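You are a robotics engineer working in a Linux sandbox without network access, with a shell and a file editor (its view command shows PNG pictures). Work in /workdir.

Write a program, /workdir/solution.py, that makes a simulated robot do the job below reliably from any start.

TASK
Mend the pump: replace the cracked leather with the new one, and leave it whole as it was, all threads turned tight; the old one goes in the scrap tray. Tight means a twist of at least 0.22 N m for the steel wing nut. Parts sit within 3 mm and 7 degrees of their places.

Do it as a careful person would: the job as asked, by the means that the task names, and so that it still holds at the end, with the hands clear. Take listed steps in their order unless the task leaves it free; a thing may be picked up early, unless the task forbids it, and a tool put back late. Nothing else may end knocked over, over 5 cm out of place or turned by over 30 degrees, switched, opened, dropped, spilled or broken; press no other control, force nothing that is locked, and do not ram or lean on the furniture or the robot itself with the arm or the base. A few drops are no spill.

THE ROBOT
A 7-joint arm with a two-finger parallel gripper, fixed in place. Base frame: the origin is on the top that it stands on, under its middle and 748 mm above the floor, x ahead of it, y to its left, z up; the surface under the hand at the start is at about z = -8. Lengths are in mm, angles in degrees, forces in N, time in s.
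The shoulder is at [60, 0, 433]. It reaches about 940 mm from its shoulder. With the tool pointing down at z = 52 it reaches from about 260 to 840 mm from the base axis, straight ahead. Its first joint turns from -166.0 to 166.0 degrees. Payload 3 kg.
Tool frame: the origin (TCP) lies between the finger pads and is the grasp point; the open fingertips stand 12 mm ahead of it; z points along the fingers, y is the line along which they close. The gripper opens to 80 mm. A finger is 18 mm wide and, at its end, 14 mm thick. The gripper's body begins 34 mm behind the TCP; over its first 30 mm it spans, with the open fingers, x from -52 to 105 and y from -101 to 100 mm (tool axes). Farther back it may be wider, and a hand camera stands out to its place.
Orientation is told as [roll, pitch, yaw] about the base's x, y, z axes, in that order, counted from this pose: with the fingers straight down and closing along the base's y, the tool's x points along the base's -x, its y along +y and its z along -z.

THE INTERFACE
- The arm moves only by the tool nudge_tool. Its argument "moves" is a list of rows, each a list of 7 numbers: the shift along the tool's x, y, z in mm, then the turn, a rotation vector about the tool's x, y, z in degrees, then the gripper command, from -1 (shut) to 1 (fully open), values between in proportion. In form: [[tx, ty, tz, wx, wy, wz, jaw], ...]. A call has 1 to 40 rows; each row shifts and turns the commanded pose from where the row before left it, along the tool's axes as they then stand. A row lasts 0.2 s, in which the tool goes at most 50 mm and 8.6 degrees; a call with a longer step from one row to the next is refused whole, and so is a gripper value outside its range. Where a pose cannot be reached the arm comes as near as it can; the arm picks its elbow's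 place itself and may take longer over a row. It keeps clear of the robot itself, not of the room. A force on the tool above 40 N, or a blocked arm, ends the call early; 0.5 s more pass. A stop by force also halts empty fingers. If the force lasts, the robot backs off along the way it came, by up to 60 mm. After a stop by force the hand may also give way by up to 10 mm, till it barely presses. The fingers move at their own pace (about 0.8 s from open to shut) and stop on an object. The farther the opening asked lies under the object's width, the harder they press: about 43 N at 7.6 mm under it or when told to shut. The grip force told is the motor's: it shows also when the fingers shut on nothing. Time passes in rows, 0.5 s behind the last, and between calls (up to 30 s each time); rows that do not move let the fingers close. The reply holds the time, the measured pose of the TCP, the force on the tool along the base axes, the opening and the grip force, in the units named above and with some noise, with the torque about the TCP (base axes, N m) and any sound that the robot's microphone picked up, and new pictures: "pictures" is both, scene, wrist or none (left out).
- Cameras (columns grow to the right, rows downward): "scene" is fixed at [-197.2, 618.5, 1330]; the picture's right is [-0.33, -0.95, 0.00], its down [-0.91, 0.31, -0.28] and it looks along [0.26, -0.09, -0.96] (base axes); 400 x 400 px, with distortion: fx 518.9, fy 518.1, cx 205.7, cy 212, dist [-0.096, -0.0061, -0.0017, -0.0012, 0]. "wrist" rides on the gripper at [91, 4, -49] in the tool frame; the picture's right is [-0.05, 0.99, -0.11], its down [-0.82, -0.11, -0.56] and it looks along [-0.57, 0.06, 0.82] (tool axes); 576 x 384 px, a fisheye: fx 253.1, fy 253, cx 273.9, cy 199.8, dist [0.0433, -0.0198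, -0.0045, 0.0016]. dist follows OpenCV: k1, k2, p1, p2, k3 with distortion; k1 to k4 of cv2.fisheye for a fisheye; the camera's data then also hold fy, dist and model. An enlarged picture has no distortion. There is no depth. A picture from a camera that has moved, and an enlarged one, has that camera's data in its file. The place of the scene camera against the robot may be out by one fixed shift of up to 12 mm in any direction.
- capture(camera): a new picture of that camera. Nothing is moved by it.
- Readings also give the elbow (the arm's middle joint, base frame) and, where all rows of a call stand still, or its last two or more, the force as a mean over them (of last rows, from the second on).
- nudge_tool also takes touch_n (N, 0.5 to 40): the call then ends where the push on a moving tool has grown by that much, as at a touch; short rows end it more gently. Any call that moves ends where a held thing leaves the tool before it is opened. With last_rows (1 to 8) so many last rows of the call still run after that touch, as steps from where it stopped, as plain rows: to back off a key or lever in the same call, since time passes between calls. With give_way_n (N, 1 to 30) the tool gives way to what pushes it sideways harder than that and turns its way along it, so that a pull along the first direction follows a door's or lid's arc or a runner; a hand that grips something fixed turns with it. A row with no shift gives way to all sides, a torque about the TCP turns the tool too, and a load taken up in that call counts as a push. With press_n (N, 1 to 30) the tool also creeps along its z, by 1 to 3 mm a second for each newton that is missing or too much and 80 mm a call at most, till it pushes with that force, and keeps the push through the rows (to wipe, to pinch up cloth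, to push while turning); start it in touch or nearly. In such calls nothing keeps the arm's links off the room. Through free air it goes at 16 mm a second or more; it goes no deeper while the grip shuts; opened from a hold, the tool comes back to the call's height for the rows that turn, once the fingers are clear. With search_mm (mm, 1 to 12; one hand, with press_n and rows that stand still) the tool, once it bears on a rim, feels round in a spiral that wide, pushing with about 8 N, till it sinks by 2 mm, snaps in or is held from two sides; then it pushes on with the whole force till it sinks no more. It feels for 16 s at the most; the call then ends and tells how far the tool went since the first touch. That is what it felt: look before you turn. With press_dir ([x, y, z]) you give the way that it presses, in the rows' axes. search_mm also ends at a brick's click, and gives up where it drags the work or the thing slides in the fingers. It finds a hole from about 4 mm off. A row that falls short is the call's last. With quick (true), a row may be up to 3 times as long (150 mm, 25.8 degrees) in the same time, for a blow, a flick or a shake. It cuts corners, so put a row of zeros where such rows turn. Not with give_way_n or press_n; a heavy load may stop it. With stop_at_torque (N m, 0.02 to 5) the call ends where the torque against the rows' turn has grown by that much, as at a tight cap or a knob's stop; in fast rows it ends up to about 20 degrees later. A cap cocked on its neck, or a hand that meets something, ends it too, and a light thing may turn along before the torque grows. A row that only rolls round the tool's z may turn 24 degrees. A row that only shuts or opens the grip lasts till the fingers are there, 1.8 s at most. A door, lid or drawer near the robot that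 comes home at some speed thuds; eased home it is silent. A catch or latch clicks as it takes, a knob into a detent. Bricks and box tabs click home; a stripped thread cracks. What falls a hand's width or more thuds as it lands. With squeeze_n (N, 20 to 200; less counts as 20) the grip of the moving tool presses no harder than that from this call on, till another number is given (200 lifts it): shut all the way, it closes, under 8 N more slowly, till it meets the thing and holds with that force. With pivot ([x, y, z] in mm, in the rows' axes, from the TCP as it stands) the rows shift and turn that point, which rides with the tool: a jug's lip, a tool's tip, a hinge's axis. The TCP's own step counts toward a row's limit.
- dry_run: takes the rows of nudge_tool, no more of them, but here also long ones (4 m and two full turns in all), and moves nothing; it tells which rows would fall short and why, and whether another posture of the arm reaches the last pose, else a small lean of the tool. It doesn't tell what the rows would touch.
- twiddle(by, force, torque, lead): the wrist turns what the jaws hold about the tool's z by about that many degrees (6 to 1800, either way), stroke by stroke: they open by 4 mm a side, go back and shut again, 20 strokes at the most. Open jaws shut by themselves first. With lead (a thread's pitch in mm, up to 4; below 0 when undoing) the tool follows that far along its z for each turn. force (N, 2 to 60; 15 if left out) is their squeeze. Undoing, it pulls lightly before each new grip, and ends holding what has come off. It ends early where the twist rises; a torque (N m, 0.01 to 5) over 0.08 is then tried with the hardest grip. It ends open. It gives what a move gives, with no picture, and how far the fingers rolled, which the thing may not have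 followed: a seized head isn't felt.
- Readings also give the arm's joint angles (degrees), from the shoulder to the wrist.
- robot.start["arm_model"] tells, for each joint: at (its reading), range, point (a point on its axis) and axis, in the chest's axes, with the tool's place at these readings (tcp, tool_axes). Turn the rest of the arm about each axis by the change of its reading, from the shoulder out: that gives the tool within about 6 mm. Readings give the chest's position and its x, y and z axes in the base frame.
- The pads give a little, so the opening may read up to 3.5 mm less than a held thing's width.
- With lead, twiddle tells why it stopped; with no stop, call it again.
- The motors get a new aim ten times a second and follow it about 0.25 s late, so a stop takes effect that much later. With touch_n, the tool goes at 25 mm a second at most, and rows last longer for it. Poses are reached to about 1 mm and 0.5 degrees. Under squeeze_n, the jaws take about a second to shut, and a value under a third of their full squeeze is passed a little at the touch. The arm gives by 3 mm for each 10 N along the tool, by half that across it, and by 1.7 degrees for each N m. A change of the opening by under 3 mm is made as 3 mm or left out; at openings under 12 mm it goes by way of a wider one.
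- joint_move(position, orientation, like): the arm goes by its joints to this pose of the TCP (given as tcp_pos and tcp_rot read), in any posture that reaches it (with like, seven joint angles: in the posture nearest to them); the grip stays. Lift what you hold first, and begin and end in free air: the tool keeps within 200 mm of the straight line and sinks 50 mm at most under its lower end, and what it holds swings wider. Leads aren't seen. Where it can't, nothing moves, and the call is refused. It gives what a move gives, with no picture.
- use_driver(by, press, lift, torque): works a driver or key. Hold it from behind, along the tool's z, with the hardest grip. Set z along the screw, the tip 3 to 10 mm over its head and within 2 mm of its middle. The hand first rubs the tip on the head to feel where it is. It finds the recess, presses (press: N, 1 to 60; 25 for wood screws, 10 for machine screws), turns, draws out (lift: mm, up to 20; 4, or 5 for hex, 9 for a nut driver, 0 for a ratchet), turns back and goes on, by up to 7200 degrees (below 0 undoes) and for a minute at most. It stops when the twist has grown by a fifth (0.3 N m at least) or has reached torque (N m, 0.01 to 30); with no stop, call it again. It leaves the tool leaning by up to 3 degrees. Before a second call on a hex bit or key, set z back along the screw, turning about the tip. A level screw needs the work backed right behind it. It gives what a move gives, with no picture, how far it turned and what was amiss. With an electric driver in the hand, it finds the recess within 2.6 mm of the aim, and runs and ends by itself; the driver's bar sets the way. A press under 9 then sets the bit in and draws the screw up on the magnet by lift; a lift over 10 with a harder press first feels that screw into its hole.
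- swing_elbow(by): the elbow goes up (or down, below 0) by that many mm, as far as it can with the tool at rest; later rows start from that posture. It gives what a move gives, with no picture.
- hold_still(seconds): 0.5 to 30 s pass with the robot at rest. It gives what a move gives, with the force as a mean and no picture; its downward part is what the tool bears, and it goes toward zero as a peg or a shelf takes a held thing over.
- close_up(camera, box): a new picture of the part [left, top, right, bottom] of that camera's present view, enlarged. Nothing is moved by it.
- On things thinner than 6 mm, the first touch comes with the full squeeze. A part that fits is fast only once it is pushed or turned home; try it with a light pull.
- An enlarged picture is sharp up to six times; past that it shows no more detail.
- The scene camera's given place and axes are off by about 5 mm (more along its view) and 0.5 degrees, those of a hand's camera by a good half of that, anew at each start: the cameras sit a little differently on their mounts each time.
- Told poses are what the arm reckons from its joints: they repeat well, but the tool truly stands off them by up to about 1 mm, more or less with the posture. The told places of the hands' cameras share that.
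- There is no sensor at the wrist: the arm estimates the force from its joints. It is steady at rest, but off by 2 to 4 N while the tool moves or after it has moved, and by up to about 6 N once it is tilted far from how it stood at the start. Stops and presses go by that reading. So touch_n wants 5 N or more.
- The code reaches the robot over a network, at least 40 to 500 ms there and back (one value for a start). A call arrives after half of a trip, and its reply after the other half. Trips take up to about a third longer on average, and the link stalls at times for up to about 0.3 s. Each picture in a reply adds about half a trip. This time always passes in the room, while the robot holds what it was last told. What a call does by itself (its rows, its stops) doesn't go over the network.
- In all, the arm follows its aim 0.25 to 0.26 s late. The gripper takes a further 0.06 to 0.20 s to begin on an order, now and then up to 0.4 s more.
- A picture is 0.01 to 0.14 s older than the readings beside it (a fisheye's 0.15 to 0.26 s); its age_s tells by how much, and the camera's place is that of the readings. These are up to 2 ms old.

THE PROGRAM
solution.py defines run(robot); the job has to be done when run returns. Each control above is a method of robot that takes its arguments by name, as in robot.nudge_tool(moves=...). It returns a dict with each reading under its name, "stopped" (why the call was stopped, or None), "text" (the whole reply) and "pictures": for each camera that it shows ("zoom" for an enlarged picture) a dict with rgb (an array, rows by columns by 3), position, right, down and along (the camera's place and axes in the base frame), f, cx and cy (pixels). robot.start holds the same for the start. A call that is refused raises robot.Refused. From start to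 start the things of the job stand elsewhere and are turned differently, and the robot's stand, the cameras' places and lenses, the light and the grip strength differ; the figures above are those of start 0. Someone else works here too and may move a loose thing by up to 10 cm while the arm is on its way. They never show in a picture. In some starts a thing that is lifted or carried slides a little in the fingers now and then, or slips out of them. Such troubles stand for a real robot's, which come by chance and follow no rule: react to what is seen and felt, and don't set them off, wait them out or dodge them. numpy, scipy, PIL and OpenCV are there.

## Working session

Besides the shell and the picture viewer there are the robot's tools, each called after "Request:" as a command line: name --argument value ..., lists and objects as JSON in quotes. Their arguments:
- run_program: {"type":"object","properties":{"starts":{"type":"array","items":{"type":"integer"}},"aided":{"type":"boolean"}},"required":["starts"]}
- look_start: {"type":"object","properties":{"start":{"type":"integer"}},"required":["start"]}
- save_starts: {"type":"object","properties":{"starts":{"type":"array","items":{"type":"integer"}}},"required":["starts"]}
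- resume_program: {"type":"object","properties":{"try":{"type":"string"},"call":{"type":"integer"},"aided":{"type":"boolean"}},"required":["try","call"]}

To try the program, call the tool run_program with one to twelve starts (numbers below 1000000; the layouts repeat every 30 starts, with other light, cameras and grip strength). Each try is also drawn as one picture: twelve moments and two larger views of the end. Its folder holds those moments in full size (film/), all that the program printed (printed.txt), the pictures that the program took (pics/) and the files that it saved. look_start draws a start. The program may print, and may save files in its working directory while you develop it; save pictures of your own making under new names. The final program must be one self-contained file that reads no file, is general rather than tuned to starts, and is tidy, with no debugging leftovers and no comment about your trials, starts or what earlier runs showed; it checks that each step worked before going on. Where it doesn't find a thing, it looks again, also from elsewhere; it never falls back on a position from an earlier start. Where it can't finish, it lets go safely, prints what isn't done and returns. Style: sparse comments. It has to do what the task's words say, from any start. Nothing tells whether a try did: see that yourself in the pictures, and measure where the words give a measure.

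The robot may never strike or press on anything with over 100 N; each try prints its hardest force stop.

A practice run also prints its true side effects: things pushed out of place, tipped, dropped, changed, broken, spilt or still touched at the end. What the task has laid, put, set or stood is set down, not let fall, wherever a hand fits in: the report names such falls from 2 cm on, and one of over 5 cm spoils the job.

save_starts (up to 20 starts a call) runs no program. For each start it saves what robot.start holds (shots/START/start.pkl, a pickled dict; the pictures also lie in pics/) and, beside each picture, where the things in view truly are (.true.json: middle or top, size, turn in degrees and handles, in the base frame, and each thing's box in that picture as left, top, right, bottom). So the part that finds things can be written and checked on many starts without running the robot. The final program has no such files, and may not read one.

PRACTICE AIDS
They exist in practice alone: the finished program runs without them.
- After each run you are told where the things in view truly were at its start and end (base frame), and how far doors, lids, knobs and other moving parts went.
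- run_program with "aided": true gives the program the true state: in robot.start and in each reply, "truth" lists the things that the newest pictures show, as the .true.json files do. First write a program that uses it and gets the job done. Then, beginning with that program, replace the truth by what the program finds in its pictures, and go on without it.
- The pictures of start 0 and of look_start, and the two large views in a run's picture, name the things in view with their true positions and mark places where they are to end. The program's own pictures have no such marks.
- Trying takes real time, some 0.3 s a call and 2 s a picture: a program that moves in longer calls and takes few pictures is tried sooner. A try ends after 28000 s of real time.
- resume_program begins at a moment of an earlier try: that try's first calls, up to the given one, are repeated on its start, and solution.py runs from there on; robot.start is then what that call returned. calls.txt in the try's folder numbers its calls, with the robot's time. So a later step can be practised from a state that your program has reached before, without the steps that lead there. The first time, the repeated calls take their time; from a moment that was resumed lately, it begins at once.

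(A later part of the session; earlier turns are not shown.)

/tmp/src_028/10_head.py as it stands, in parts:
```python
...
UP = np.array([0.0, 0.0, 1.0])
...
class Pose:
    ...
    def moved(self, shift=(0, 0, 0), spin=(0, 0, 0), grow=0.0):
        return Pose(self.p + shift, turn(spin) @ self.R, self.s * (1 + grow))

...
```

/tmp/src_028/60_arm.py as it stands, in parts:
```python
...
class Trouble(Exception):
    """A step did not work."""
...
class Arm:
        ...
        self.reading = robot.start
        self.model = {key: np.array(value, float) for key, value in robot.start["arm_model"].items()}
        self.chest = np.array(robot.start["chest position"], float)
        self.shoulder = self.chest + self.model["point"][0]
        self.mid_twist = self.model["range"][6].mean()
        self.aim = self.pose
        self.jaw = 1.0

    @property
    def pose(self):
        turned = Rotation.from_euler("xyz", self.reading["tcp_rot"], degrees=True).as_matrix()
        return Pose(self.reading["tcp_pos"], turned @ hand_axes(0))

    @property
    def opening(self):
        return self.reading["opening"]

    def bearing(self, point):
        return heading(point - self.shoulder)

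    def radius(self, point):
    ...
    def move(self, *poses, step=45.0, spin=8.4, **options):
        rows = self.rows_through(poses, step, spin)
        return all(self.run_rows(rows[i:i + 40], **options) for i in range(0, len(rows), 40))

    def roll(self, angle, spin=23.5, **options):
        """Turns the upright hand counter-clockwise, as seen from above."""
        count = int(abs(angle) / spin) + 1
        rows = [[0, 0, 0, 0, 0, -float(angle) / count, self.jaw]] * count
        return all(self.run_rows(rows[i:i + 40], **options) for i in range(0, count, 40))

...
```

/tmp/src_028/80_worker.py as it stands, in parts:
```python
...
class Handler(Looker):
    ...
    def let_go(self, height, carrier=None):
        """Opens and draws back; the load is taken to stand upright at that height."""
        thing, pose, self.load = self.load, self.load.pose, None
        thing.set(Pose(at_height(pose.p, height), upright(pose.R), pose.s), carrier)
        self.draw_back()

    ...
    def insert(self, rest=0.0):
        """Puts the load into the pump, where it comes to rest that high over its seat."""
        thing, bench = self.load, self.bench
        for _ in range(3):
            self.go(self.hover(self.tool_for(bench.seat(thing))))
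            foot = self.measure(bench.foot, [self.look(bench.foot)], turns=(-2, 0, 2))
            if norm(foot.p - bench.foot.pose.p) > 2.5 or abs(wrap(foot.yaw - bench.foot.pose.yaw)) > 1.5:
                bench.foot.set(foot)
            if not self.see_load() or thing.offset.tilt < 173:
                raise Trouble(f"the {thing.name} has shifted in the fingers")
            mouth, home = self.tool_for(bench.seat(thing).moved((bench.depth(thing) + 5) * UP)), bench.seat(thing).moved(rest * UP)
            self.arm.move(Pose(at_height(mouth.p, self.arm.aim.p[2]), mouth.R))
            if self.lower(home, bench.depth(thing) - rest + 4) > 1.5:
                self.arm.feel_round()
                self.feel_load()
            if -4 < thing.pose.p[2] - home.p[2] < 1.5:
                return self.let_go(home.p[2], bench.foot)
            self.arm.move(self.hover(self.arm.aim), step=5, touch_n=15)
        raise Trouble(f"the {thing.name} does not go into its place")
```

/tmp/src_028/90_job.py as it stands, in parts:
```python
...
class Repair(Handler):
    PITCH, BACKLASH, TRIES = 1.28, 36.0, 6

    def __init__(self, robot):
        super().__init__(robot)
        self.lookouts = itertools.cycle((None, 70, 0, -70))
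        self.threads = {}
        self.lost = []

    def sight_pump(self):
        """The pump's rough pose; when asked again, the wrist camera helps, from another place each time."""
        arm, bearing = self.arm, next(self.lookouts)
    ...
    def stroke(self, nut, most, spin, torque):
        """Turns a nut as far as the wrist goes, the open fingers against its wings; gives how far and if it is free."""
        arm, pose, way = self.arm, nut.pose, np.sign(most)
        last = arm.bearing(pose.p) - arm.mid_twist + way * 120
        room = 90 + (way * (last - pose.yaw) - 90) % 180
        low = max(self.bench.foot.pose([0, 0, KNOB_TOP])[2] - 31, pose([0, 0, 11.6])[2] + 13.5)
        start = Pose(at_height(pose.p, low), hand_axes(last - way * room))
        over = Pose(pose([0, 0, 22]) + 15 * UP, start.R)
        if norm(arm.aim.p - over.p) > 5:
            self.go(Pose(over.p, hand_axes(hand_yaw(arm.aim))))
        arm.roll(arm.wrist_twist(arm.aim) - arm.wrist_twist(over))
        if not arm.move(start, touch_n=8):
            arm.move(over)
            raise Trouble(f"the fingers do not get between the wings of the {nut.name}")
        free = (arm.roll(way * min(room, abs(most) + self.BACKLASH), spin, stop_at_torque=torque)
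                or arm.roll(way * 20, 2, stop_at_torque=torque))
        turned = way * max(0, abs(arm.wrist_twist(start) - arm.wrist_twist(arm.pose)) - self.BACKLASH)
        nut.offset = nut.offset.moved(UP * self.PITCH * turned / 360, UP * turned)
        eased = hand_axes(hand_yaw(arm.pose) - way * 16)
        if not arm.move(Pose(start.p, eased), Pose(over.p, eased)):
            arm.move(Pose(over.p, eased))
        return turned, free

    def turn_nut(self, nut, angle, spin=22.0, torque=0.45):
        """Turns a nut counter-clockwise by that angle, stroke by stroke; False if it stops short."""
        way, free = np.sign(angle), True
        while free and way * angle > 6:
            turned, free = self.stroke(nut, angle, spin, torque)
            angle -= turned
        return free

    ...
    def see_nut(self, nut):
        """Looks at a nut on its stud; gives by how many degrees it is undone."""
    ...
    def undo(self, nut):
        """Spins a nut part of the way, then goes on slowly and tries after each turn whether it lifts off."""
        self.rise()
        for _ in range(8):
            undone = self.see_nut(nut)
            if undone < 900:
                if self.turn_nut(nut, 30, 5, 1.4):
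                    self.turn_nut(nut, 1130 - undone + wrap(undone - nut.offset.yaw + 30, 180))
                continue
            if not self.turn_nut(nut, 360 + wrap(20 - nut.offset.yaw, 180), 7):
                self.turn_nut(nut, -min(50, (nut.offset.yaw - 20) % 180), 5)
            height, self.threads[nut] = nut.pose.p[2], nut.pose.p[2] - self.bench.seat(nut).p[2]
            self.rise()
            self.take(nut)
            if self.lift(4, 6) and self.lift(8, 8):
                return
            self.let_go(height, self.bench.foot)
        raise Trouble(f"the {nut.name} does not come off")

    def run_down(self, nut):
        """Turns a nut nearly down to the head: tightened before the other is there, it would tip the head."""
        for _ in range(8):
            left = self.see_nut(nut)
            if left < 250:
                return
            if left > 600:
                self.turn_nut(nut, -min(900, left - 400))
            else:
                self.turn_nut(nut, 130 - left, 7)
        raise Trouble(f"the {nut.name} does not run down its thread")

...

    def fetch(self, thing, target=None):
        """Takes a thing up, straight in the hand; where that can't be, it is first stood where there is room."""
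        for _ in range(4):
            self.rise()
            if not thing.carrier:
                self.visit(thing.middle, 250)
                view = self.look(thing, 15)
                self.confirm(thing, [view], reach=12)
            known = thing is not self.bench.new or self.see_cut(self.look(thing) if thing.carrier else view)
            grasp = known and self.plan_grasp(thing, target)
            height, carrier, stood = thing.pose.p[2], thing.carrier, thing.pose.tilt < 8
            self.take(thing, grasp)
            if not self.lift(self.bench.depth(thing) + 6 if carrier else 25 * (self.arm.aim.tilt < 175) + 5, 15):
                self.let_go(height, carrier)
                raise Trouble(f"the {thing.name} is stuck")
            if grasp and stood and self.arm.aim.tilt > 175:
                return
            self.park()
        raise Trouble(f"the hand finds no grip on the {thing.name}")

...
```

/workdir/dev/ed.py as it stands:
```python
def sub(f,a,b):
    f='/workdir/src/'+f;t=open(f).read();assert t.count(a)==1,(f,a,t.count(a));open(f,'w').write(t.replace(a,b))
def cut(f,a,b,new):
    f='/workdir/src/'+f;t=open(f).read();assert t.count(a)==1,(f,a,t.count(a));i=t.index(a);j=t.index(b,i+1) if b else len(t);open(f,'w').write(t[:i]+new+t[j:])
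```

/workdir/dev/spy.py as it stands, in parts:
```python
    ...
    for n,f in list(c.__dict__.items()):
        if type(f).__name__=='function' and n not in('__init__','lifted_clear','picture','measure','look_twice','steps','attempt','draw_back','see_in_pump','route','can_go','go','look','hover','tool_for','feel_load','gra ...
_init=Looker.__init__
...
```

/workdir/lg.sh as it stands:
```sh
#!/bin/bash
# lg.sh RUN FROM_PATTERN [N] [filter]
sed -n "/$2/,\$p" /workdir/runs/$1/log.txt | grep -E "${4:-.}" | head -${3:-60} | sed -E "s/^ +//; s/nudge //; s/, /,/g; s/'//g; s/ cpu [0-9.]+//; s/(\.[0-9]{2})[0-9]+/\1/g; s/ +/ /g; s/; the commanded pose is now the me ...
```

```bash
cd /workdir && sed -n 470,535p runs/028_start10/log.txt | sed -E "s/^ +//; s/nudge //; s/, /,/g; s/'//g; s/ cpu [0-9.]+//; s/ +/ /g; s/; the commanded pose is now the measured one//" | cut -c1-200
```

```text
> park
# 361 dry would fall short: row 18,19,20 (row 18: joint 2,7 at its end (1 is at the shoulder); short by 12.0 mm and 14.0 degrees; another posture of the arm 
# 362 dry would fall short: row 18,19,20 (row 18: joint 2,7 at its end (1 is at the shoulder); short by 26.0 mm and 17.0 degrees; another posture of the arm 
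> set_down
# 364 13 t 613.5 [92.4,569.2,47.6] [0.1,-28.1,-101.6] F [0.3,0.3,-0.6] Tz 0.0 o 14.4 g 33.4
> see_load
LOC 44 PINCHED_LEATHER held [ 4.5 -0.5 20.7] [365] sup 0.72 err [-0.2 1.7 0.9] yaw 41.5 tilt 3.4/3
= True
# 366 1 t 614.6 [91.8,571.0,38.5] [0.1,-28.1,-101.6] F [0.8,0.5,-1.3] Tz 0.07 o 14.4 g 32.7
> lower
# 367 1 {touch_n: 8} t 615.7 [92.3,571.4,26.6] [0.1,-28.1,-101.6] F [1.5,1.4,-0.1] Tz 0.0 o 14.4 g 32.9
# 368 12 {touch_n: 6} t 618.9 [92.2,571.1,16.4] [0.1,-28.2,-101.6] F [0.5,1.8,0.5] Tz -0.02 o 14.4 g 33.2 touch
= -1.8763939715945384
> let_go -3.5
# 369 1 t 620.1 [92.2,571.1,16.3] [0.1,-28.2,-101.6] F [0.5,2.2,-0.1] Tz -0.04 o 28.3 g 0.2
# 370 4 t 621.5 [96.9,592.1,55.9] [0.1,-28.2,-101.6] F [0.5,1.7,0.7] Tz 0.07 o 28.3 g 0.1
LOC 45 LEATHER moved [ 0.1 -1.3 -0. ] [371] sup 0.64 err [-0.4 2.2 0.9] yaw 0.4 tilt 0.0/0
> rise
# 372 10 t 624.4 [96.0,591.3,306.9] [0.1,0.0,-101.6] F [0.1,0.8,0.0] Tz 0.14 o 28.3 g 0.1
# 373 joint 0 t 626.5 [96.0,591.9,306.4] [-0.1,-0.2,-101.7] F [-1.7,0.3,-1.0] Tz 0.02 o 28.3 g 0.0
> visit 250
# 375 6 t 628.5 [82.9,547.9,190.4] [0.1,0.2,-101.6] F [-0.4,1.2,0.1] Tz 0.22 o 28.3 g 0.1
LOC 46 LEATHER moved [-0.7 -1.5 0. ] [376] sup 0.76 err [-1. 0.7 0.9] yaw 0.4 tilt 0.0/0
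> see_cut
= True
> plan_grasp new leather
> take new leather
# 378 1 t 629.8 [83.0,548.0,190.7] [0.1,0.3,-101.6] F [-0.3,1.4,-0.1] Tz 0.22 o 28.3 g 0.1
# 379 24 t 635.2 [91.2,562.9,63.2] [0.0,-0.1,79.6] F [0.3,0.8,0.2] Tz 0.13 o 28.3 g 0.0
LOC 47 LEATHER moved [ 0.4 -0.7 -0. ] [380] sup 0.75 err [-0.6 0. 0.9] yaw 1.4 tilt 0.0/0
# 381 1 t 636.2 [90.6,561.5,63.1] [0.0,-0.1,79.7] F [0.6,0.6,0.3] Tz 0.12 o 28.3 g 0.0
# 382 1 {touch_n: 8} t 638.6 [91.0,561.7,18.2] [0.0,0.0,79.2] F [-0.5,0.1,0.1] Tz 0.17 o 28.3 g 0.1
# 383 1 {squeeze_n: 60} t 639.6 [91.1,561.6,18.0] [0.0,0.0,79.2] F [-0.2,0.3,0.2] Tz 0.16 o 14.4 g 32.9
> lift 5 15
# 384 2 {touch_n: 15} t 640.6 [90.6,561.8,23.6] [0.0,0.0,79.2] F [0.1,0.0,-0.9] Tz 0.15 o 14.4 g 33.0
= True
> insert
# 385 11 t 643.5 [287.9,423.2,111.3] [-0.2,0.2,89.0] F [0.9,0.4,0.2] Tz 0.05 o 14.4 g 33.5
LOC 48 FOOT moved [-0.3 -0.1 -0. ] [386] sup 0.56 err [-0.9 0. 1.2] yaw 0.4 tilt 0.0/0
> see_load
LOC 49 PINCHED_LEATHER held [ 1.7 0.2 20.8] [387] sup 0.64 err [-0.8 -2.2 1.5] yaw -137.0 tilt 1.1/0
LOC 50 PINCHED_LEATHER held [-0. 0. 21.6] [387] sup 0.64 err [-0.5 -0.7 0.7] yaw -137.0 tilt 0.2/0
= True
# 388 1 t 645.0 [286.5,423.3,111.2] [0.0,-0.2,89.0] F [0.9,-0.7,-0.6] Tz 0.07 o 14.4 g 32.6
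> lower 13.3
# 389 1 {touch_n: 8} t 647.3 [286.7,423.0,69.4] [0.0,-0.2,89.0] F [-0.6,1.0,-0.4] Tz 0.1 o 14.4 g 33.0
# 390 17 {touch_n: 6} t 650.2 [286.3,422.6,60.7] [0.0,-0.2,89.0] F [0.2,1.6,-1.2] Tz 0.08 o 14.4 g 32.8 touch
= 4.7387124682151125
# 391 5 {press_n: 5,search_mm: 3.5} t 660.3 [284.9,422.9,55.0] [0.1,0.3,89.5] F [1.1,0.7,-2.7] Tz 0.08 o 14.4 g 33.3 the tool went since the first touch: [-2.4,0.3,-4.9] stopped in row 5: it sank and 
> let_go 34.3 pumps foot
# 392 1 t 661.2 [284.9,422.9,55.2] [0.0,0.3,89.5] F [0.7,1.6,-1.0] Tz 0.05 o 27.6 g 0.1 stopped in row 1: the force on the tool passed its limit at 40 N (the readings are from after the stop)
# 393 4 t 662.6 [284.6,423.0,100.5] [0.1,0.3,89.6] F [0.0,0.4,-2.1] Tz 0.16 o 28.3 g 0.1
# 396 21 t 667.8 [284.7,422.8,109.9] [0.2,0.2,-120.4] F [0.0,0.0,0.0] Tz -0.02 o 28.3 g 0.1
LOC 51 FOOT moved [-0.3 0.3 -0. ] [394,397] sup 0.44 err [-0.9 0.3 1.2] yaw 0.1 tilt 0.0/0
LOC 52 LEATHER moved [ 1.8 -0.1 -0.2] [395,398] sup 0.75 err [ 0.3 -0. 0.5] yaw 2.7 tilt 0.0/0
> see_cut
= True
> fit_part barrel
> fetch barrel
> rise
# 399 8 t 670.9 [285.2,422.8,306.7] [-0.1,0.1,-120.5] F [0.2,0.6,-1.7] Tz 0.12 o 28.3 g 0.1
> visit 250
# 401 8 t 673.2 [107.8,461.6,218.2] [-0.1,0.1,-120.5] F [0.1,0.1,-0.3] Tz 0.25 o 28.3 g 0.1
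LOC 53 BARREL moved [-0.5 0.7 -0. ] [402] sup 0.61 err [-0.5 0.6 1.3] yaw -0.8 tilt 0.0/0
> plan_grasp barrel
> take barrel
```

```bash
cd /workdir && ./lg.sh 028_start16 '> tighten' 100 'torque|LOC.*NUT|>|=|left' 170; echo; ./lg.sh 028_start10 '> tighten' 100 'torque|LOC.*NUT|>|=|left' 170
```

```text
> tighten second wing nut
> rise
> see_nut second wing nut
LOC 105 NUT moved [-0. -0.1 0.2] [789,792] sup 0.78 err [-0.4 0.1 0.6] yaw 0.0 tilt 0.0/0
= 214.97
> turn_nut second wing nut -720 5
# 796 40 {stop_at_torque: 0.45} t 1330.4 [199.9,550.3,148.2] [0.2,-0.1,10.2] F [0.2,0.5,0.1] Tz -0.27 o 19.8 g 0.9
# 797 2 {stop_at_torque: 0.45} t 1331.4 [200.0,550.3,148.2] [0.2,-0.1,0.4] F [-0.5,0.1,-0.2] Tz -0.27 o 19.8 g 1.2
# 801 40 {stop_at_torque: 0.45} t 1344.7 [200.0,550.5,148.0] [0.1,0.1,20.2] F [-0.6,0.4,-0.9] Tz -0.15 o 19.7 g 0.7
# 802 4 {stop_at_torque: 0.45} t 1346.1 [200.1,550.4,147.9] [0.1,0.2,0.6] F [0.1,-0.3,-0.3] Tz -0.2 o 19.7 g 0.7
# 806 40 {stop_at_torque: 0.45} t 1359.8 [199.8,550.2,147.5] [-0.1,0.1,20.1] F [-0.9,-0.6,-1.0] Tz -0.3 o 19.5 g 0.2
# 807 4 {stop_at_torque: 0.45} t 1361.7 [199.7,550.2,147.6] [-0.3,-0.2,0.8] F [0.0,1.7,-0.8] Tz -0.19 o 17.4 g 9.5
# 811 40 {stop_at_torque: 0.45} t 1370.3 [199.8,550.3,146.9] [0.0,0.1,146.4] F [0.9,1.1,-1.4] Tz 0.1 o 17.8 g 11.0 stopped in row 16: TORQUE
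# 812 11 {stop_at_torque: 0.45} t 1373.1 [199.6,550.4,146.9] [0.0,0.2,137.5] F [1.0,0.4,-2.1] Tz 0.19 o 18.5 g 13.2 stopped in row 7: TORQUE
= False
> see_nut second wing nut
LOC 107 NUT moved [0.2 0. 0.2] [818,821] sup 0.77 err [-0.2 0.2 0.7] yaw -0.5 tilt 0.0/0
= -314.82
> tighten first wing nut
> rise
> see_nut first wing nut
LOC 109 NUT moved [0.2 0.1 0. ] [827,830] sup 0.71 err [ 0.1 -0.2 0.2] yaw 0.1 tilt 0.0/0
= 99.72
> turn_nut first wing nut -720 5
# 834 40 {stop_at_torque: 0.45} t 1411.9 [141.2,453.9,147.6] [-0.1,0.2,48.7] F [1.0,-0.7,-0.5] Tz 0.13 o 17.9 g 9.1 stopped in row 40: TORQUE
# 835 11 {stop_at_torque: 0.45} t 1416.7 [141.2,454.0,147.5] [-0.1,0.1,29.2] F [0.9,0.4,-1.3] Tz 0.24 o 18.5 g 10.5
# 839 40 {stop_at_torque: 0.45} t 1424.7 [141.3,453.9,147.2] [0.0,-0.2,-162.2] F [-0.4,0.6,-0.7] Tz -0.29 o 19.6 g 0.1 stopped in row 11: TORQUE
# 840 11 {stop_at_torque: 0.45} t 1426.5 [141.1,453.7,147.0] [0.0,-0.2,-169.4] F [0.1,-0.3,0.5] Tz 0.15 o 20.4 g 15.4 stopped in row 6: TORQUE
# 841 3 t 1427.4 [141.0,453.4,147.2] [0.1,0.0,-153.8] F [0.4,0.0,-3.3] Tz 0.19 o 12.7 g 9.7 stopped in row 3: the held thing left the tool
= False
> see_nut first wing nut
LOC 111 NUT moved [-0.3 0. 0.2] [847,850] sup 0.75 err [ 0.1 -0.2 0.7] yaw -0.0 tilt 0.0/0
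= -25.27
> tighten second wing nut
> rise
> see_nut second wing nut
LOC 113 NUT moved [0. 0.1 0.1] [856,859] sup 0.77 err [-0.3 0.1 0.9] yaw 0.6 tilt 0.0/0
= -277.96
> turn_nut second wing nut -720 5
# 863 36 {stop_at_torque: 0.45} t 1455.9 [199.3,550.4,146.7] [0.0,-0.2,135.5] F [1.3,0.9,0.0] Tz 0.34 o 20.7 g 16.9 stopped in row 11: TORQUE
# 864 11 {stop_at_torque: 0.45} t 1457.0 [199.0,550.5,146.6] [-0.3,0.0,134.6] F [0.7,0.5,-0.5] Tz 0.41 o 20.7 g 15.1 stopped in row 3: TORQUE
# 865 3 t 1458.0 [200.1,550.2,147.5] [0.1,0.2,149.3] F [0.2,0.4,-0.2] Tz -0.26 o 14.7 g 0.0 stopped in row 3: the held thing left the tool
= False
> see_nut second wing nut
LOC 115 NUT moved [-0. -0.1 -0.2] [871,874] sup 0.76 err [-0.3 0.2 0.7] yaw -0.4 tilt 0.0/0
= -331.57
> rise

> tighten second wing nut
> rise
> see_nut second wing nut
LOC 94 NUT moved [ 0. -0.1 -0.2] [644,647] sup 0.77 err [-0.2 0.7 0.4] yaw -0.2 tilt 0.0/0
= 151.54
> turn_nut second wing nut -720 5
# 651 20 {stop_at_torque: 0.45} t 1054.9 [324.1,463.6,147.9] [0.0,0.2,-14.5] F [0.5,1.3,0.4] Tz 0.11 o 19.2 g 1.2
# 655 40 {stop_at_torque: 0.45} t 1069.0 [324.0,463.5,148.2] [0.1,0.1,5.0] F [-0.1,0.6,0.6] Tz 0.28 o 19.2 g 0.4
# 656 4 {stop_at_torque: 0.45} t 1070.5 [324.0,463.5,148.2] [0.2,0.2,-14.9] F [1.1,1.2,-0.8] Tz 0.13 o 19.2 g 0.8
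# 660 40 {stop_at_torque: 0.45} t 1083.9 [324.0,463.8,147.4] [0.0,0.1,5.2] F [1.4,0.4,-0.8] Tz 0.16 o 19.2 g 1.4
# 661 4 {stop_at_torque: 0.45} t 1085.3 [324.0,463.8,147.3] [0.1,0.1,-14.6] F [1.2,1.2,0.7] Tz 0.14 o 19.2 g 1.0
# 665 40 {stop_at_torque: 0.45} t 1097.2 [323.8,464.2,147.1] [-0.1,0.2,67.3] F [1.0,1.0,-0.9] Tz 0.03 o 19.2 g 0.2 stopped in row 29: TORQUE
# 666 11 {stop_at_torque: 0.45} t 1099.7 [324.1,464.5,147.0] [0.1,0.2,54.6] F [-0.1,0.5,-0.4] Tz 0.2 o 28.3 g 1.6 stopped in row 8: TORQUE
= False
> see_nut second wing nut
LOC 96 NUT moved [ 0.3 -0. 0.3] [672,675] sup 0.78 err [-0.1 0.5 0.9] yaw -0.2 tilt 0.0/0
= -290.35
> tighten first wing nut
> rise
> see_nut first wing nut
LOC 98 NUT moved [ 0. -0.4 0.3] [681,684] sup 0.75 err [ 0.2 -0.1 0.7] yaw 0.9 tilt 0.0/0
= 226.27
> turn_nut first wing nut -720 5
# 688 33 {stop_at_torque: 0.45} t 1137.9 [249.2,383.1,148.1] [-0.2,0.3,-10.6] F [0.3,1.3,-3.6] Tz 0.31 o 17.5 g 8.7
# 692 40 {stop_at_torque: 0.45} t 1151.6 [249.3,383.4,148.0] [0.0,-0.3,91.2] F [1.4,0.7,-0.5] Tz 0.23 o 17.0 g 11.5 stopped in row 24: TORQUE
# 693 11 {stop_at_torque: 0.45} t 1154.9 [249.2,383.7,147.9] [0.0,-0.2,81.4] F [-0.1,2.0,-0.2] Tz 0.43 o 17.3 g 12.7 stopped in row 7: TORQUE
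= False
> see_nut first wing nut
LOC 100 NUT moved [-0.2 0.1 -0.1] [699,702] sup 0.76 err [ 0.1 -0.1 0.9] yaw -0.2 tilt 0.0/0
= -13.54
> tighten second wing nut
> rise
> see_nut second wing nut
LOC 102 NUT moved [-0.1 -0.1 -0.1] [709,712] sup 0.77 err [-0.1 0.6 0.8] yaw -0.1 tilt 0.0/0
= -318.25
> turn_nut second wing nut -720 5
# 716 22 {stop_at_torque: 0.45} t 1186.4 [324.2,464.2,147.1] [-0.2,0.0,47.6] F [0.4,1.4,0.0] Tz 0.72 o 21.4 g 16.6 stopped in row 11: TORQUE
# 717 11 {stop_at_torque: 0.45} t 1187.7 [324.2,464.3,147.0] [0.0,0.0,46.3] F [1.3,1.1,-2.2] Tz 0.73 o 21.4 g 16.9 stopped in row 3: TORQUE
# 718 3 t 1189.0 [324.5,462.7,147.9] [0.0,0.1,60.3] F [0.9,0.8,0.2] Tz 0.06 o 19.0 g 0.0 stopped in row 3: the held thing left the tool
= False
> see_nut second wing nut
LOC 104 NUT moved [-0.1 0. -0. ] [724,727] sup 0.76 err [-0.1 0.6 0.7] yaw -0.3 tilt 0.0/0
= -338.46
> rise
```

```bash
cd /workdir/dev && cat > /tmp/e1.py <<'EOF'
from ed import *
sub('60_arm.py','''    def bearing(self, point):''','''    @property
    def torque(self):
        return self.reading["wrist_torque"][2]

    def bearing(self, point):''')
sub('90_job.py','''    PITCH, BACKLASH, TRIES = 1.28, 36.0, 6
''','''    PITCH, BACKLASH, TRIES = 1.28, 36.0, 6
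    TIGHT = 0.42  # N m: the 0.22 asked for, and a margin for the arm's torque reading
''')
sub('90_job.py','''        """Turns a nut as far as the wrist goes, the open fingers against its wings; gives how far and if it is free."""''',
'''        """Turns a nut as far as the wrist goes, the open fingers against its wings.

        Gives how far it turned, whether it ran free, and the twist that it bore at the end."""''')
sub('90_job.py','''        free = (arm.roll(way * min(room, abs(most) + self.BACKLASH), spin, stop_at_torque=torque)
                or arm.roll(way * 20, 2, stop_at_torque=torque))
''','''        idle = arm.torque
        free = (arm.roll(way * min(room, abs(most) + self.BACKLASH), spin, stop_at_torque=torque)
                or arm.roll(way * 20, 2, stop_at_torque=torque))
        borne = arm.torque
''')
sub('90_job.py','''        return turned, free

''','''        return turned, free, way * ((idle + arm.torque) / 2 - borne)

''')
sub('90_job.py','''            turned, free = self.stroke''','''            turned, free, _ = self.stroke''')
cut('90_job.py','''            if left < 250:''','''        raise Trouble(f"the {nut.name} does not run''','''            if left < 150:
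                return
            if left > 600:
                self.turn_nut(nut, -min(900, left - 300))
            else:
                self.turn_nut(nut, -left, 7)
''')
cut('90_job.py','''        self.see_nut(nut)
        if self.turn_nut(nut, -720''','''    def fetch''','''        self.see_nut(nut)
        for _ in range(9):
            _, free, twist = self.stroke(nut, -360, 5, 0.5)
            if not free and self.see_nut(nut) < 300 and twist > self.TIGHT:
                return
        raise Trouble(f"the {nut.name} does not get tight")

''')
sub('80_worker.py','''                return self.let_go(home.p[2], bench.foot)''','''                self.arm.move(self.arm.aim.moved(UP * max(0.5, home.p[2] + 0.8 - thing.pose.p[2])))
                return self.let_go(home.p[2], bench.foot)''')
EOF
python3 /tmp/e1.py 2>&1 || PYTHONPATH=. python3 /tmp/e1.py; cd ..; sed -i "s/,'confirm','stroke')/,'confirm')/" dev/spy.py; ./build.sh dev/spy.py
```

```text
Traceback (most recent call last):
  File "/tmp/e1.py", line 1, in <module>
    from ed import *
ModuleNotFoundError: No module named 'ed'
 1582  8777 79325 solution.py
```

Request:
run_program --starts '[0,13,17,29,18,19,20,21,22,23,25,26]' --aided true

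```text
start 0: the program ran to its end; ended at 1537 s after 812 calls; force stops 0; side effects: none; picture: runs/029_start0/film.png
truly, at the start (base frame, mm): hand pump foot middle [203.0, 494.0, 60.0], turned -89.0 degrees; new leather middle [172.0, 183.0, 11.0], turned -84.0 degrees; brass pump barrel middle [190.0, 493.0, 70.0], turned -89.0 degrees; blue pump head middle [173.0, 493.0, 130.0], turned -89.0 degrees; steel wing nut middle [189.0, 547.0, 127.0], turned -89.0 degrees; steel wing nut middle [191.0, 440.0, 127.0], turned -89.0 degrees; scrap top [135.0, 694.0, -4.0], turned -51.0 degrees; hand pump leaflet middle [446.0, 431.0, 124.0], turned -93.0 degrees; spares board middle [172.0, 183.0, -4.0], turned -84.0 degrees
truly, at the end (base frame, mm): hand pump foot middle [203.0, 494.0, 60.0], turned -89.0 degrees; brass pump barrel middle [190.0, 493.0, 69.0], turned -89.0 degrees; blue pump head middle [173.0, 494.0, 130.0], turned -89.0 degrees; steel wing nut middle [189.0, 547.0, 126.0], turned 11.0 degrees; steel wing nut middle [191.0, 440.0, 126.0], turned -20.0 degrees; cracked leather middle [136.0, 693.0, 6.0], turned -88.0 degrees; scrap top [135.0, 694.0, -4.0], turned -51.0 degrees; scrap tray middle [135.0, 694.0, 6.0], turned -51.0 degrees; hand pump leaflet middle [446.0, 431.0, 124.0], turned -93.0 degrees
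The pump is mended: new leather in, both wing nuts tight, the cracked leather in the scrap tray.

start 13: the program ran to its end; ended at 1223 s after 766 calls; force stops 0; side effects: none; picture: runs/029_start13/film.png
truly, at the start (base frame, mm): hand pump foot middle [174.0, 468.0, 64.0], turned -121.0 degrees; new leather middle [-49.0, 272.0, 12.0], turned -131.0 degrees; brass pump barrel middle [162.0, 475.0, 74.0], turned -121.0 degrees; blue pump head middle [147.0, 485.0, 137.0], turned -121.0 degrees; steel wing nut middle [192.0, 523.0, 134.0], turned -121.0 degrees; steel wing nut middle [133.0, 427.0, 134.0], turned -121.0 degrees; scrap top [335.0, 631.0, -3.0], turned -152.0 degrees
truly, at the end (base frame, mm): hand pump foot middle [174.0, 468.0, 64.0], turned -122.0 degrees; brass pump barrel middle [162.0, 476.0, 74.0], turned -122.0 degrees; blue pump head middle [146.0, 485.0, 137.0], turned -122.0 degrees; steel wing nut middle [191.0, 523.0, 133.0], turned -3.0 degrees; steel wing nut middle [133.0, 428.0, 133.0], turned -36.0 degrees; cracked leather middle [337.0, 629.0, 8.0], turned -121.0 degrees; scrap top [335.0, 631.0, -3.0], turned -152.0 degrees; scrap tray middle [335.0, 631.0, 7.0], turned -152.0 degrees; hand pump leaflet middle [457.0, 352.0, 126.0], turned -141.0 degrees
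The pump is mended: new leather in, both wing nuts tight, the cracked leather in the scrap tray.

start 17: the program ran to its end; ended at 1849 s after 892 calls; force stops 0; side effects: none; picture: runs/029_start17/film.png
truly, at the start (base frame, mm): hand pump foot middle [218.0, 372.0, 76.0], turned -84.0 degrees; new leather middle [216.0, 56.0, 20.0], turned -86.0 degrees; brass pump barrel middle [204.0, 371.0, 86.0], turned -84.0 degrees; blue pump head middle [185.0, 369.0, 154.0], turned -84.0 degrees; steel wing nut middle [197.0, 431.0, 150.0], turned -84.0 degrees; steel wing nut middle [210.0, 311.0, 150.0], turned -84.0 degrees; scrap top [158.0, 568.0, 3.0], turned -67.0 degrees; scrap tray middle [158.0, 568.0, 13.0], turned -67.0 degrees; hand pump leaflet middle [450.0, 260.0, 132.0], turned -77.0 degrees
truly, at the end (base frame, mm): hand pump foot middle [218.0, 372.0, 76.0], turned -84.0 degrees; brass pump barrel middle [203.0, 372.0, 86.0], turned -84.0 degrees; blue pump head middle [185.0, 369.0, 154.0], turned -84.0 degrees; steel wing nut middle [197.0, 431.0, 149.0], turned 143.0 degrees; steel wing nut middle [210.0, 311.0, 150.0], turned 86.0 degrees; cracked leather middle [160.0, 568.0, 15.0], turned -84.0 degrees; scrap top [158.0, 568.0, 3.0], turned -67.0 degrees; scrap tray middle [158.0, 568.0, 13.0], turned -67.0 degrees; hand pump leaflet middle [450.0, 260.0, 132.0], turned -77.0 degrees
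The pump is mended: new leather in, both wing nuts tight, the cracked leather in the scrap tray.

start 29: the program ran to its end; ended at 1515 s after 902 calls; force stops 0; side effects: none; picture: runs/029_start29/film.png
truly, at the start (base frame, mm): hand pump foot middle [110.0, 454.0, 67.0], turned -136.0 degrees; new leather middle [-109.0, 241.0, 14.0], turned -130.0 degrees; brass pump barrel middle [101.0, 464.0, 77.0], turned -136.0 degrees; blue pump head middle [88.0, 477.0, 142.0], turned -136.0 degrees; steel wing nut middle [142.0, 504.0, 139.0], turned -136.0 degrees; steel wing nut middle [59.0, 424.0, 138.0], turned -136.0 degrees; scrap top [241.0, 644.0, -2.0], turned -151.0 degrees
truly, at the end (base frame, mm): hand pump foot middle [110.0, 454.0, 67.0], turned -136.0 degrees; brass pump barrel middle [101.0, 464.0, 77.0], turned -136.0 degrees; blue pump head middle [89.0, 477.0, 142.0], turned -136.0 degrees; steel wing nut middle [142.0, 504.0, 138.0], turned -21.0 degrees; steel wing nut middle [59.0, 424.0, 138.0], turned -143.0 degrees; cracked leather middle [243.0, 644.0, 9.0], turned -136.0 degrees; scrap top [241.0, 644.0, -2.0], turned -151.0 degrees; scrap tray middle [241.0, 644.0, 9.0], turned -151.0 degrees; hand pump leaflet middle [382.0, 270.0, 126.0], turned -109.0 degrees
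The pump is mended: new leather in, both wing nuts tight, the cracked leather in the scrap tray.

start 18: the program ran to its end; ended at 1414 s after 884 calls; force stops 1, the hardest at 50 N; side effects: none; picture: runs/029_start18/film.png
truly, at the start (base frame, mm): hand pump foot middle [248.0, 418.0, 65.0], turned -135.0 degrees; new leather middle [-20.0, 262.0, 15.0], turned -133.0 degrees; brass pump barrel middle [239.0, 428.0, 75.0], turned -135.0 degrees; blue pump head middle [226.0, 440.0, 138.0], turned -135.0 degrees; steel wing nut middle [278.0, 467.0, 134.0], turned -135.0 degrees; steel wing nut middle [199.0, 389.0, 134.0], turned -135.0 degrees; scrap top [341.0, 608.0, -1.0], turned -108.0 degrees; spares board middle [-20.0, 262.0, -1.0], turned -133.0 degrees
truly, at the end (base frame, mm): hand pump foot middle [248.0, 418.0, 65.0], turned -135.0 degrees; brass pump barrel middle [239.0, 428.0, 75.0], turned -135.0 degrees; blue pump head middle [227.0, 441.0, 138.0], turned -136.0 degrees; steel wing nut middle [278.0, 467.0, 134.0], turned -39.0 degrees; steel wing nut middle [199.0, 389.0, 134.0], turned -133.0 degrees; cracked leather middle [341.0, 608.0, 9.0], turned -135.0 degrees; scrap top [341.0, 608.0, -1.0], turned -108.0 degrees; hand pump leaflet middle [387.0, 246.0, 127.0], turned -140.0 degrees; scrap tray middle [341.0, 608.0, 9.0], turned -108.0 degrees
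The pump is mended: new leather in, both wing nuts tight, the cracked leather in the scrap tray.

start 19: the program ran to its end; ended at 1173 s after 681 calls; force stops 0; side effects: none; picture: runs/029_start19/film.png
truly, at the start (base frame, mm): hand pump foot middle [185.0, 448.0, 70.0], turned -118.0 degrees; new leather middle [-74.0, 257.0, 12.0], turned -129.0 degrees; brass pump barrel middle [172.0, 455.0, 81.0], turned -118.0 degrees; blue pump head middle [155.0, 464.0, 149.0], turned -118.0 degrees; steel wing nut middle [200.0, 509.0, 146.0], turned -118.0 degrees; steel wing nut middle [143.0, 401.0, 146.0], turned -118.0 degrees; scrap top [296.0, 644.0, -4.0], turned -106.0 degrees; spares board middle [-74.0, 257.0, -4.0], turned -129.0 degrees
truly, at the end (base frame, mm): hand pump foot middle [185.0, 448.0, 70.0], turned -118.0 degrees; brass pump barrel middle [172.0, 454.0, 81.0], turned -118.0 degrees; blue pump head middle [154.0, 463.0, 149.0], turned -117.0 degrees; steel wing nut middle [54.0, 554.0, 0.0], turned -68.0 degrees; steel wing nut middle [143.0, 401.0, 145.0], turned -164.0 degrees; cracked leather middle [295.0, 641.0, 7.0], turned -118.0 degrees; scrap top [296.0, 644.0, -4.0], turned -106.0 degrees; scrap tray middle [296.0, 644.0, 5.0], turned -106.0 degrees; hand pump leaflet middle [344.0, 287.0, 124.0], turned -131.0 degrees
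Stopped: the hand does not get down to the second wing nut. Not done: put on the second wing nut; run down the second wing nut; tighten the second wing nut; tighten the first wing nut; check the second wing nut; take the hand away.

start 20: the program ran to its end; ended at 1597 s after 939 calls; force stops 0; side effects: none; picture: runs/029_start20/film.png
truly, at the start (base frame, mm): hand pump foot middle [240.0, 438.0, 77.0], turned -125.0 degrees; new leather middle [-10.0, 243.0, 19.0], turned -132.0 degrees; brass pump barrel middle [228.0, 447.0, 88.0], turned -125.0 degrees; blue pump head middle [212.0, 458.0, 158.0], turned -125.0 degrees; steel wing nut middle [264.0, 498.0, 154.0], turned -125.0 degrees; steel wing nut middle [192.0, 396.0, 154.0], turned -125.0 degrees; scrap top [389.0, 610.0, 2.0], turned -124.0 degrees; hand pump leaflet middle [406.0, 296.0, 131.0], turned -131.0 degrees
truly, at the end (base frame, mm): hand pump foot middle [240.0, 438.0, 77.0], turned -125.0 degrees; brass pump barrel middle [228.0, 448.0, 88.0], turned -125.0 degrees; blue pump head middle [213.0, 459.0, 158.0], turned -125.0 degrees; steel wing nut middle [264.0, 498.0, 153.0], turned -89.0 degrees; steel wing nut middle [192.0, 396.0, 154.0], turned -159.0 degrees; cracked leather middle [389.0, 609.0, 14.0], turned -125.0 degrees; scrap top [389.0, 610.0, 2.0], turned -124.0 degrees; hand pump leaflet middle [406.0, 296.0, 131.0], turned -131.0 degrees; scrap tray middle [389.0, 610.0, 13.0], turned -124.0 degrees
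The pump is mended: new leather in, both wing nuts tight, the cracked leather in the scrap tray.

start 21: the program ran to its end; ended at 770 s after 455 calls; force stops 0; side effects: none; picture: runs/029_start21/film.png
truly, at the start (base frame, mm): hand pump foot middle [182.0, -441.0, 76.0], turned 102.0 degrees; new leather middle [255.0, -147.0, 18.0], turned 87.0 degrees; brass pump barrel middle [197.0, -438.0, 87.0], turned 102.0 degrees; blue pump head middle [217.0, -434.0, 157.0], turned 102.0 degrees; steel wing nut middle [210.0, -499.0, 153.0], turned 102.0 degrees; steel wing nut middle [184.0, -376.0, 153.0], turned 102.0 degrees; scrap top [218.0, -660.0, 0.0], turned 54.0 degrees; hand pump leaflet middle [-54.0, -346.0, 129.0], turned 84.0 degrees
truly, at the end (base frame, mm): hand pump foot middle [182.0, -441.0, 76.0], turned 102.0 degrees; new leather middle [297.0, -175.0, 18.0], turned 92.0 degrees; brass pump barrel middle [359.0, -365.0, 39.0], turned 124.0 degrees; blue pump head middle [478.0, -486.0, 38.0], turned 125.0 degrees; steel wing nut middle [359.0, -501.0, 8.0], turned -49.0 degrees; steel wing nut middle [374.0, -440.0, 8.0], turned 134.0 degrees; cracked leather middle [216.0, -659.0, 12.0], turned 102.0 degrees; scrap top [218.0, -660.0, 0.0], turned 54.0 degrees; spares board middle [255.0, -147.0, 1.0], turned 87.0 degrees; hand pump leaflet middle [-54.0, -346.0, 129.0], turned 84.0 degrees
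Stopped: the arm does not reach. Not done: fit the new leather; fit the barrel; fit the pump's head; put on the first wing nut; run down the first wing nut; put on the second wing nut; run down the second wing nut; tighten the second wing nut; tighten the first wing nut; check the second wing nut; take the hand away.

start 22: the program ran to its end; ended at 1449 s after 889 calls; force stops 0; side effects: none; picture: runs/029_start22/film.png
truly, at the start (base frame, mm): hand pump foot middle [474.0, 148.0, 69.0], turned -143.0 degrees; new leather middle [234.0, -32.0, 13.0], turned -135.0 degrees; brass pump barrel middle [465.0, 160.0, 80.0], turned -143.0 degrees; blue pump head middle [454.0, 175.0, 147.0], turned -143.0 degrees; steel wing nut middle [513.0, 196.0, 143.0], turned -143.0 degrees; steel wing nut middle [417.0, 123.0, 143.0], turned -143.0 degrees; scrap top [615.0, 317.0, -3.0], turned -126.0 degrees; hand pump leaflet middle [609.0, -71.0, 125.0], turned -147.0 degrees
truly, at the end (base frame, mm): hand pump foot middle [474.0, 148.0, 69.0], turned -143.0 degrees; brass pump barrel middle [465.0, 160.0, 80.0], turned -142.0 degrees; blue pump head middle [454.0, 175.0, 147.0], turned -142.0 degrees; steel wing nut middle [513.0, 196.0, 142.0], turned 156.0 degrees; steel wing nut middle [417.0, 123.0, 143.0], turned 134.0 degrees; cracked leather middle [618.0, 321.0, 8.0], turned -143.0 degrees; scrap top [615.0, 317.0, -3.0], turned -126.0 degrees; scrap tray middle [615.0, 317.0, 6.0], turned -126.0 degrees; hand pump leaflet middle [609.0, -71.0, 125.0], turned -147.0 degrees
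The pump is mended: new leather in, both wing nuts tight, the cracked leather in the scrap tray.

start 23: the program ran to its end; ended at 1471 s after 823 calls; force stops 0; side effects: none; picture: runs/029_start23/film.png
truly, at the start (base frame, mm): hand pump foot middle [165.0, 463.0, 67.0], turned -145.0 degrees; new leather middle [-76.0, 265.0, 12.0], turned -138.0 degrees; brass pump barrel middle [157.0, 475.0, 77.0], turned -145.0 degrees; blue pump head middle [146.0, 490.0, 143.0], turned -145.0 degrees; steel wing nut middle [205.0, 509.0, 139.0], turned -145.0 degrees; steel wing nut middle [109.0, 441.0, 139.0], turned -145.0 degrees; scrap top [292.0, 651.0, -4.0], turned -131.0 degrees; spares board middle [-76.0, 265.0, -3.0], turned -138.0 degrees
truly, at the end (base frame, mm): hand pump foot middle [165.0, 464.0, 67.0], turned -145.0 degrees; brass pump barrel middle [157.0, 475.0, 77.0], turned -145.0 degrees; blue pump head middle [146.0, 490.0, 143.0], turned -145.0 degrees; steel wing nut middle [205.0, 509.0, 139.0], turned -71.0 degrees; steel wing nut middle [109.0, 442.0, 139.0], turned -136.0 degrees; cracked leather middle [291.0, 649.0, 7.0], turned -145.0 degrees; scrap top [292.0, 651.0, -4.0], turned -131.0 degrees; hand pump leaflet middle [363.0, 304.0, 125.0], turned -122.0 degrees; scrap tray middle [292.0, 651.0, 6.0], turned -131.0 degrees
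The pump is mended: new leather in, both wing nuts tight, the cracked leather in the scrap tray.

start 25: the program ran to its end; ended at 1283 s after 773 calls; force stops 0; side effects: none; picture: runs/029_start25/film.png
truly, at the start (base frame, mm): hand pump foot middle [298.0, 456.0, 67.0], turned -139.0 degrees; new leather middle [43.0, 246.0, 16.0], turned -141.0 degrees; brass pump barrel middle [289.0, 466.0, 77.0], turned -139.0 degrees; blue pump head middle [278.0, 480.0, 139.0], turned -139.0 degrees; steel wing nut middle [331.0, 502.0, 135.0], turned -139.0 degrees; steel wing nut middle [247.0, 430.0, 135.0], turned -139.0 degrees; scrap top [463.0, 585.0, 1.0], turned -145.0 degrees; spares board middle [43.0, 246.0, 2.0], turned -141.0 degrees
truly, at the end (base frame, mm): hand pump foot middle [298.0, 456.0, 67.0], turned -139.0 degrees; brass pump barrel middle [289.0, 466.0, 77.0], turned -139.0 degrees; blue pump head middle [277.0, 479.0, 139.0], turned -139.0 degrees; steel wing nut middle [331.0, 502.0, 135.0], turned -90.0 degrees; steel wing nut middle [247.0, 430.0, 135.0], turned 96.0 degrees; cracked leather middle [464.0, 584.0, 12.0], turned -139.0 degrees; scrap top [463.0, 585.0, 1.0], turned -145.0 degrees; scrap tray middle [463.0, 585.0, 10.0], turned -145.0 degrees; hand pump leaflet middle [389.0, 219.0, 130.0], turned -126.0 degrees
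The pump is mended: new leather in, both wing nuts tight, the cracked leather in the scrap tray.

start 26: the program ran to its end; ended at 412 s after 237 calls; force stops 0; side effects: none; picture: runs/029_start26/film.png
truly, at the start (base frame, mm): hand pump foot middle [273.0, 333.0, 65.0], turned -65.0 degrees; new leather middle [201.0, 21.0, 13.0], turned -94.0 degrees; brass pump barrel middle [261.0, 327.0, 76.0], turned -65.0 degrees; blue pump head middle [244.0, 319.0, 140.0], turned -65.0 degrees; steel wing nut middle [237.0, 379.0, 137.0], turned -65.0 degrees; steel wing nut middle [285.0, 274.0, 137.0], turned -65.0 degrees; scrap top [263.0, 554.0, -4.0], turned -93.0 degrees; scrap tray middle [263.0, 554.0, 6.0], turned -93.0 degrees; hand pump leaflet middle [506.0, 296.0, 125.0], turned -95.0 degrees
truly, at the end (base frame, mm): hand pump foot middle [273.0, 333.0, 65.0], turned -65.0 degrees; new leather middle [201.0, 21.0, 13.0], turned -94.0 degrees; brass pump barrel middle [261.0, 327.0, 76.0], turned -65.0 degrees; blue pump head middle [244.0, 319.0, 140.0], turned -65.0 degrees; steel wing nut middle [236.0, 379.0, 137.0], turned -65.0 degrees; steel wing nut middle [91.0, 340.0, 3.0], turned -165.0 degrees; scrap top [263.0, 554.0, -4.0], turned -93.0 degrees; hand pump leaflet middle [506.0, 296.0, 125.0], turned -95.0 degrees; spares board middle [201.0, 21.0, -3.0], turned -94.0 degrees
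Stopped: the arm finds no place to look from. Not done: take off the first wing nut; take off the second wing nut; take off the pump's head; take off the barrel; scrap the cracked leather; fit the new leather; fit the barrel; fit the pump's head; put on the first wing nut; run down the first wing nut; put on the second wing nut; run down the second wing nut; tighten the second wing nut; tighten the first wing nut; check the second wing nut; take the hand away.
```

```bash
cd /workdir; cat > tr.sh <<'EOF'
#!/bin/bash
# tr.sh RUN : troubles of all starts
for d in /workdir/runs/$1_start*; do echo "== $(basename $d) $(tail -1 $d/log.txt)"; grep -nE '!!|REFUSED|force on|thud|crack[s ]|sound|blocked|short' $d/log.txt | grep -v 'dry would' | grep -v '> ' | sed -E "s/: +/: /; s/nudge //; s/, /,/g; s/'//g" | cut -c1-${2:-210} | head -${3:-12}; done
EOF
chmod +x tr.sh; ./tr.sh 029
```

```text
== 029_start0 END real 1860 cpu 64 clock 1537 calls 812
== 029_start13 END real 1604 cpu 61 clock 1223 calls 766
== 029_start17 END real 2140 cpu 68 clock 1849 calls 892
== 029_start18 END real 1880 cpu 66 clock 1414 calls 884
711: # 482 1  t 798.9 [238.6,428.3,55.4] [0.1,0.0,-99.0] F [-0.6,-0.8,4.3] Tz -0.01 o 21.9 g 0.7 stopped in row 1: the force on the tool passed its limit at 50 N (the readings are from after the stop); the comm
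866: !! Trouble the fingers do not get between the wings of the first wing nut
== 029_start19 END real 1467 cpu 83 clock 1173 calls 681
873: !! Trouble the hand was stopped on its way
878: !! Lost the second wing nut is not where it should be
933: !! Trouble the hand does not get down to the second wing nut
953: !! Trouble the hand does not get down to the second wing nut
972: !! Trouble the hand does not get down to the second wing nut
991: !! Trouble the hand does not get down to the second wing nut
== 029_start20 END real 2086 cpu 73 clock 1597 calls 939
== 029_start21 END real 1005 cpu 42 clock 770 calls 455
657: !! Trouble the hand was stopped on its way
662: !! Lost the new leather is not where it should be
665: # 451 9  t 766.4 [348.5,-221.0,219.6] [-0.2,-0.4,-57.0] F [0.2,0.4,-1.0] Tz -0.09 o 30.1 g 0.0 out of reach,approached as far as the arm can: row 6 (row 6: joint 5,6 at its end (1 is at the shoulder); shor
666: !! Trouble the arm does not reach
669: # 452 5  t 767.4 [347.9,-222.1,222.0] [0.2,-0.7,-57.0] F [0.2,1.0,-1.0] Tz -0.09 o 30.1 g 0.0 out of reach,approached as far as the arm can: row 2 (row 2: joint 5,6 at its end (1 is at the shoulder); short
670: !! Trouble the arm does not reach
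673: # 453 5  t 768.4 [348.9,-221.6,225.0] [0.2,-0.7,-57.0] F [-0.3,0.9,-1.8] Tz -0.08 o 30.1 g 0.1 out of reach,approached as far as the arm can: row 2 (row 2: joint 5,6 at its end (1 is at the shoulder); shor
674: !! Trouble the arm does not reach
677: # 454 5  t 769.4 [348.4,-221.6,227.0] [0.5,-1.0,-57.0] F [-0.4,0.9,-1.7] Tz -0.08 o 30.1 g 0.0 out of reach,approached as far as the arm can: row 2 (row 2: joint 5,6 at its end (1 is at the shoulder); shor
678: !! Trouble the arm does not reach
681: # 455 5  t 770.4 [348.4,-221.7,229.2] [0.5,-1.0,-57.0] F [-0.8,0.7,-2.2] Tz 0.12 o 30.1 g 0.1 out of reach,approached as far as the arm can: row 2 (row 2: joint 5,6 at its end (1 is at the shoulder); short
682: !! Trouble the arm does not reach
== 029_start22 END real 1859 cpu 69 clock 1448 calls 889
== 029_start23 END real 1832 cpu 65 clock 1470 calls 823
== 029_start25 END real 1659 cpu 63 clock 1283 calls 773
== 029_start26 END real 554 cpu 36 clock 412 calls 237
227: !! Lost the first wing nut is not where it should be
241: !! Trouble the arm finds no place to look from
261: !! Trouble the arm finds no place to look from
275: !! Trouble the arm finds no place to look from
296: !! Trouble the arm finds no place to look from
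317: !! Trouble the arm finds no place to look from
== 029_start29 END real 1944 cpu 67 clock 1515 calls 902
```

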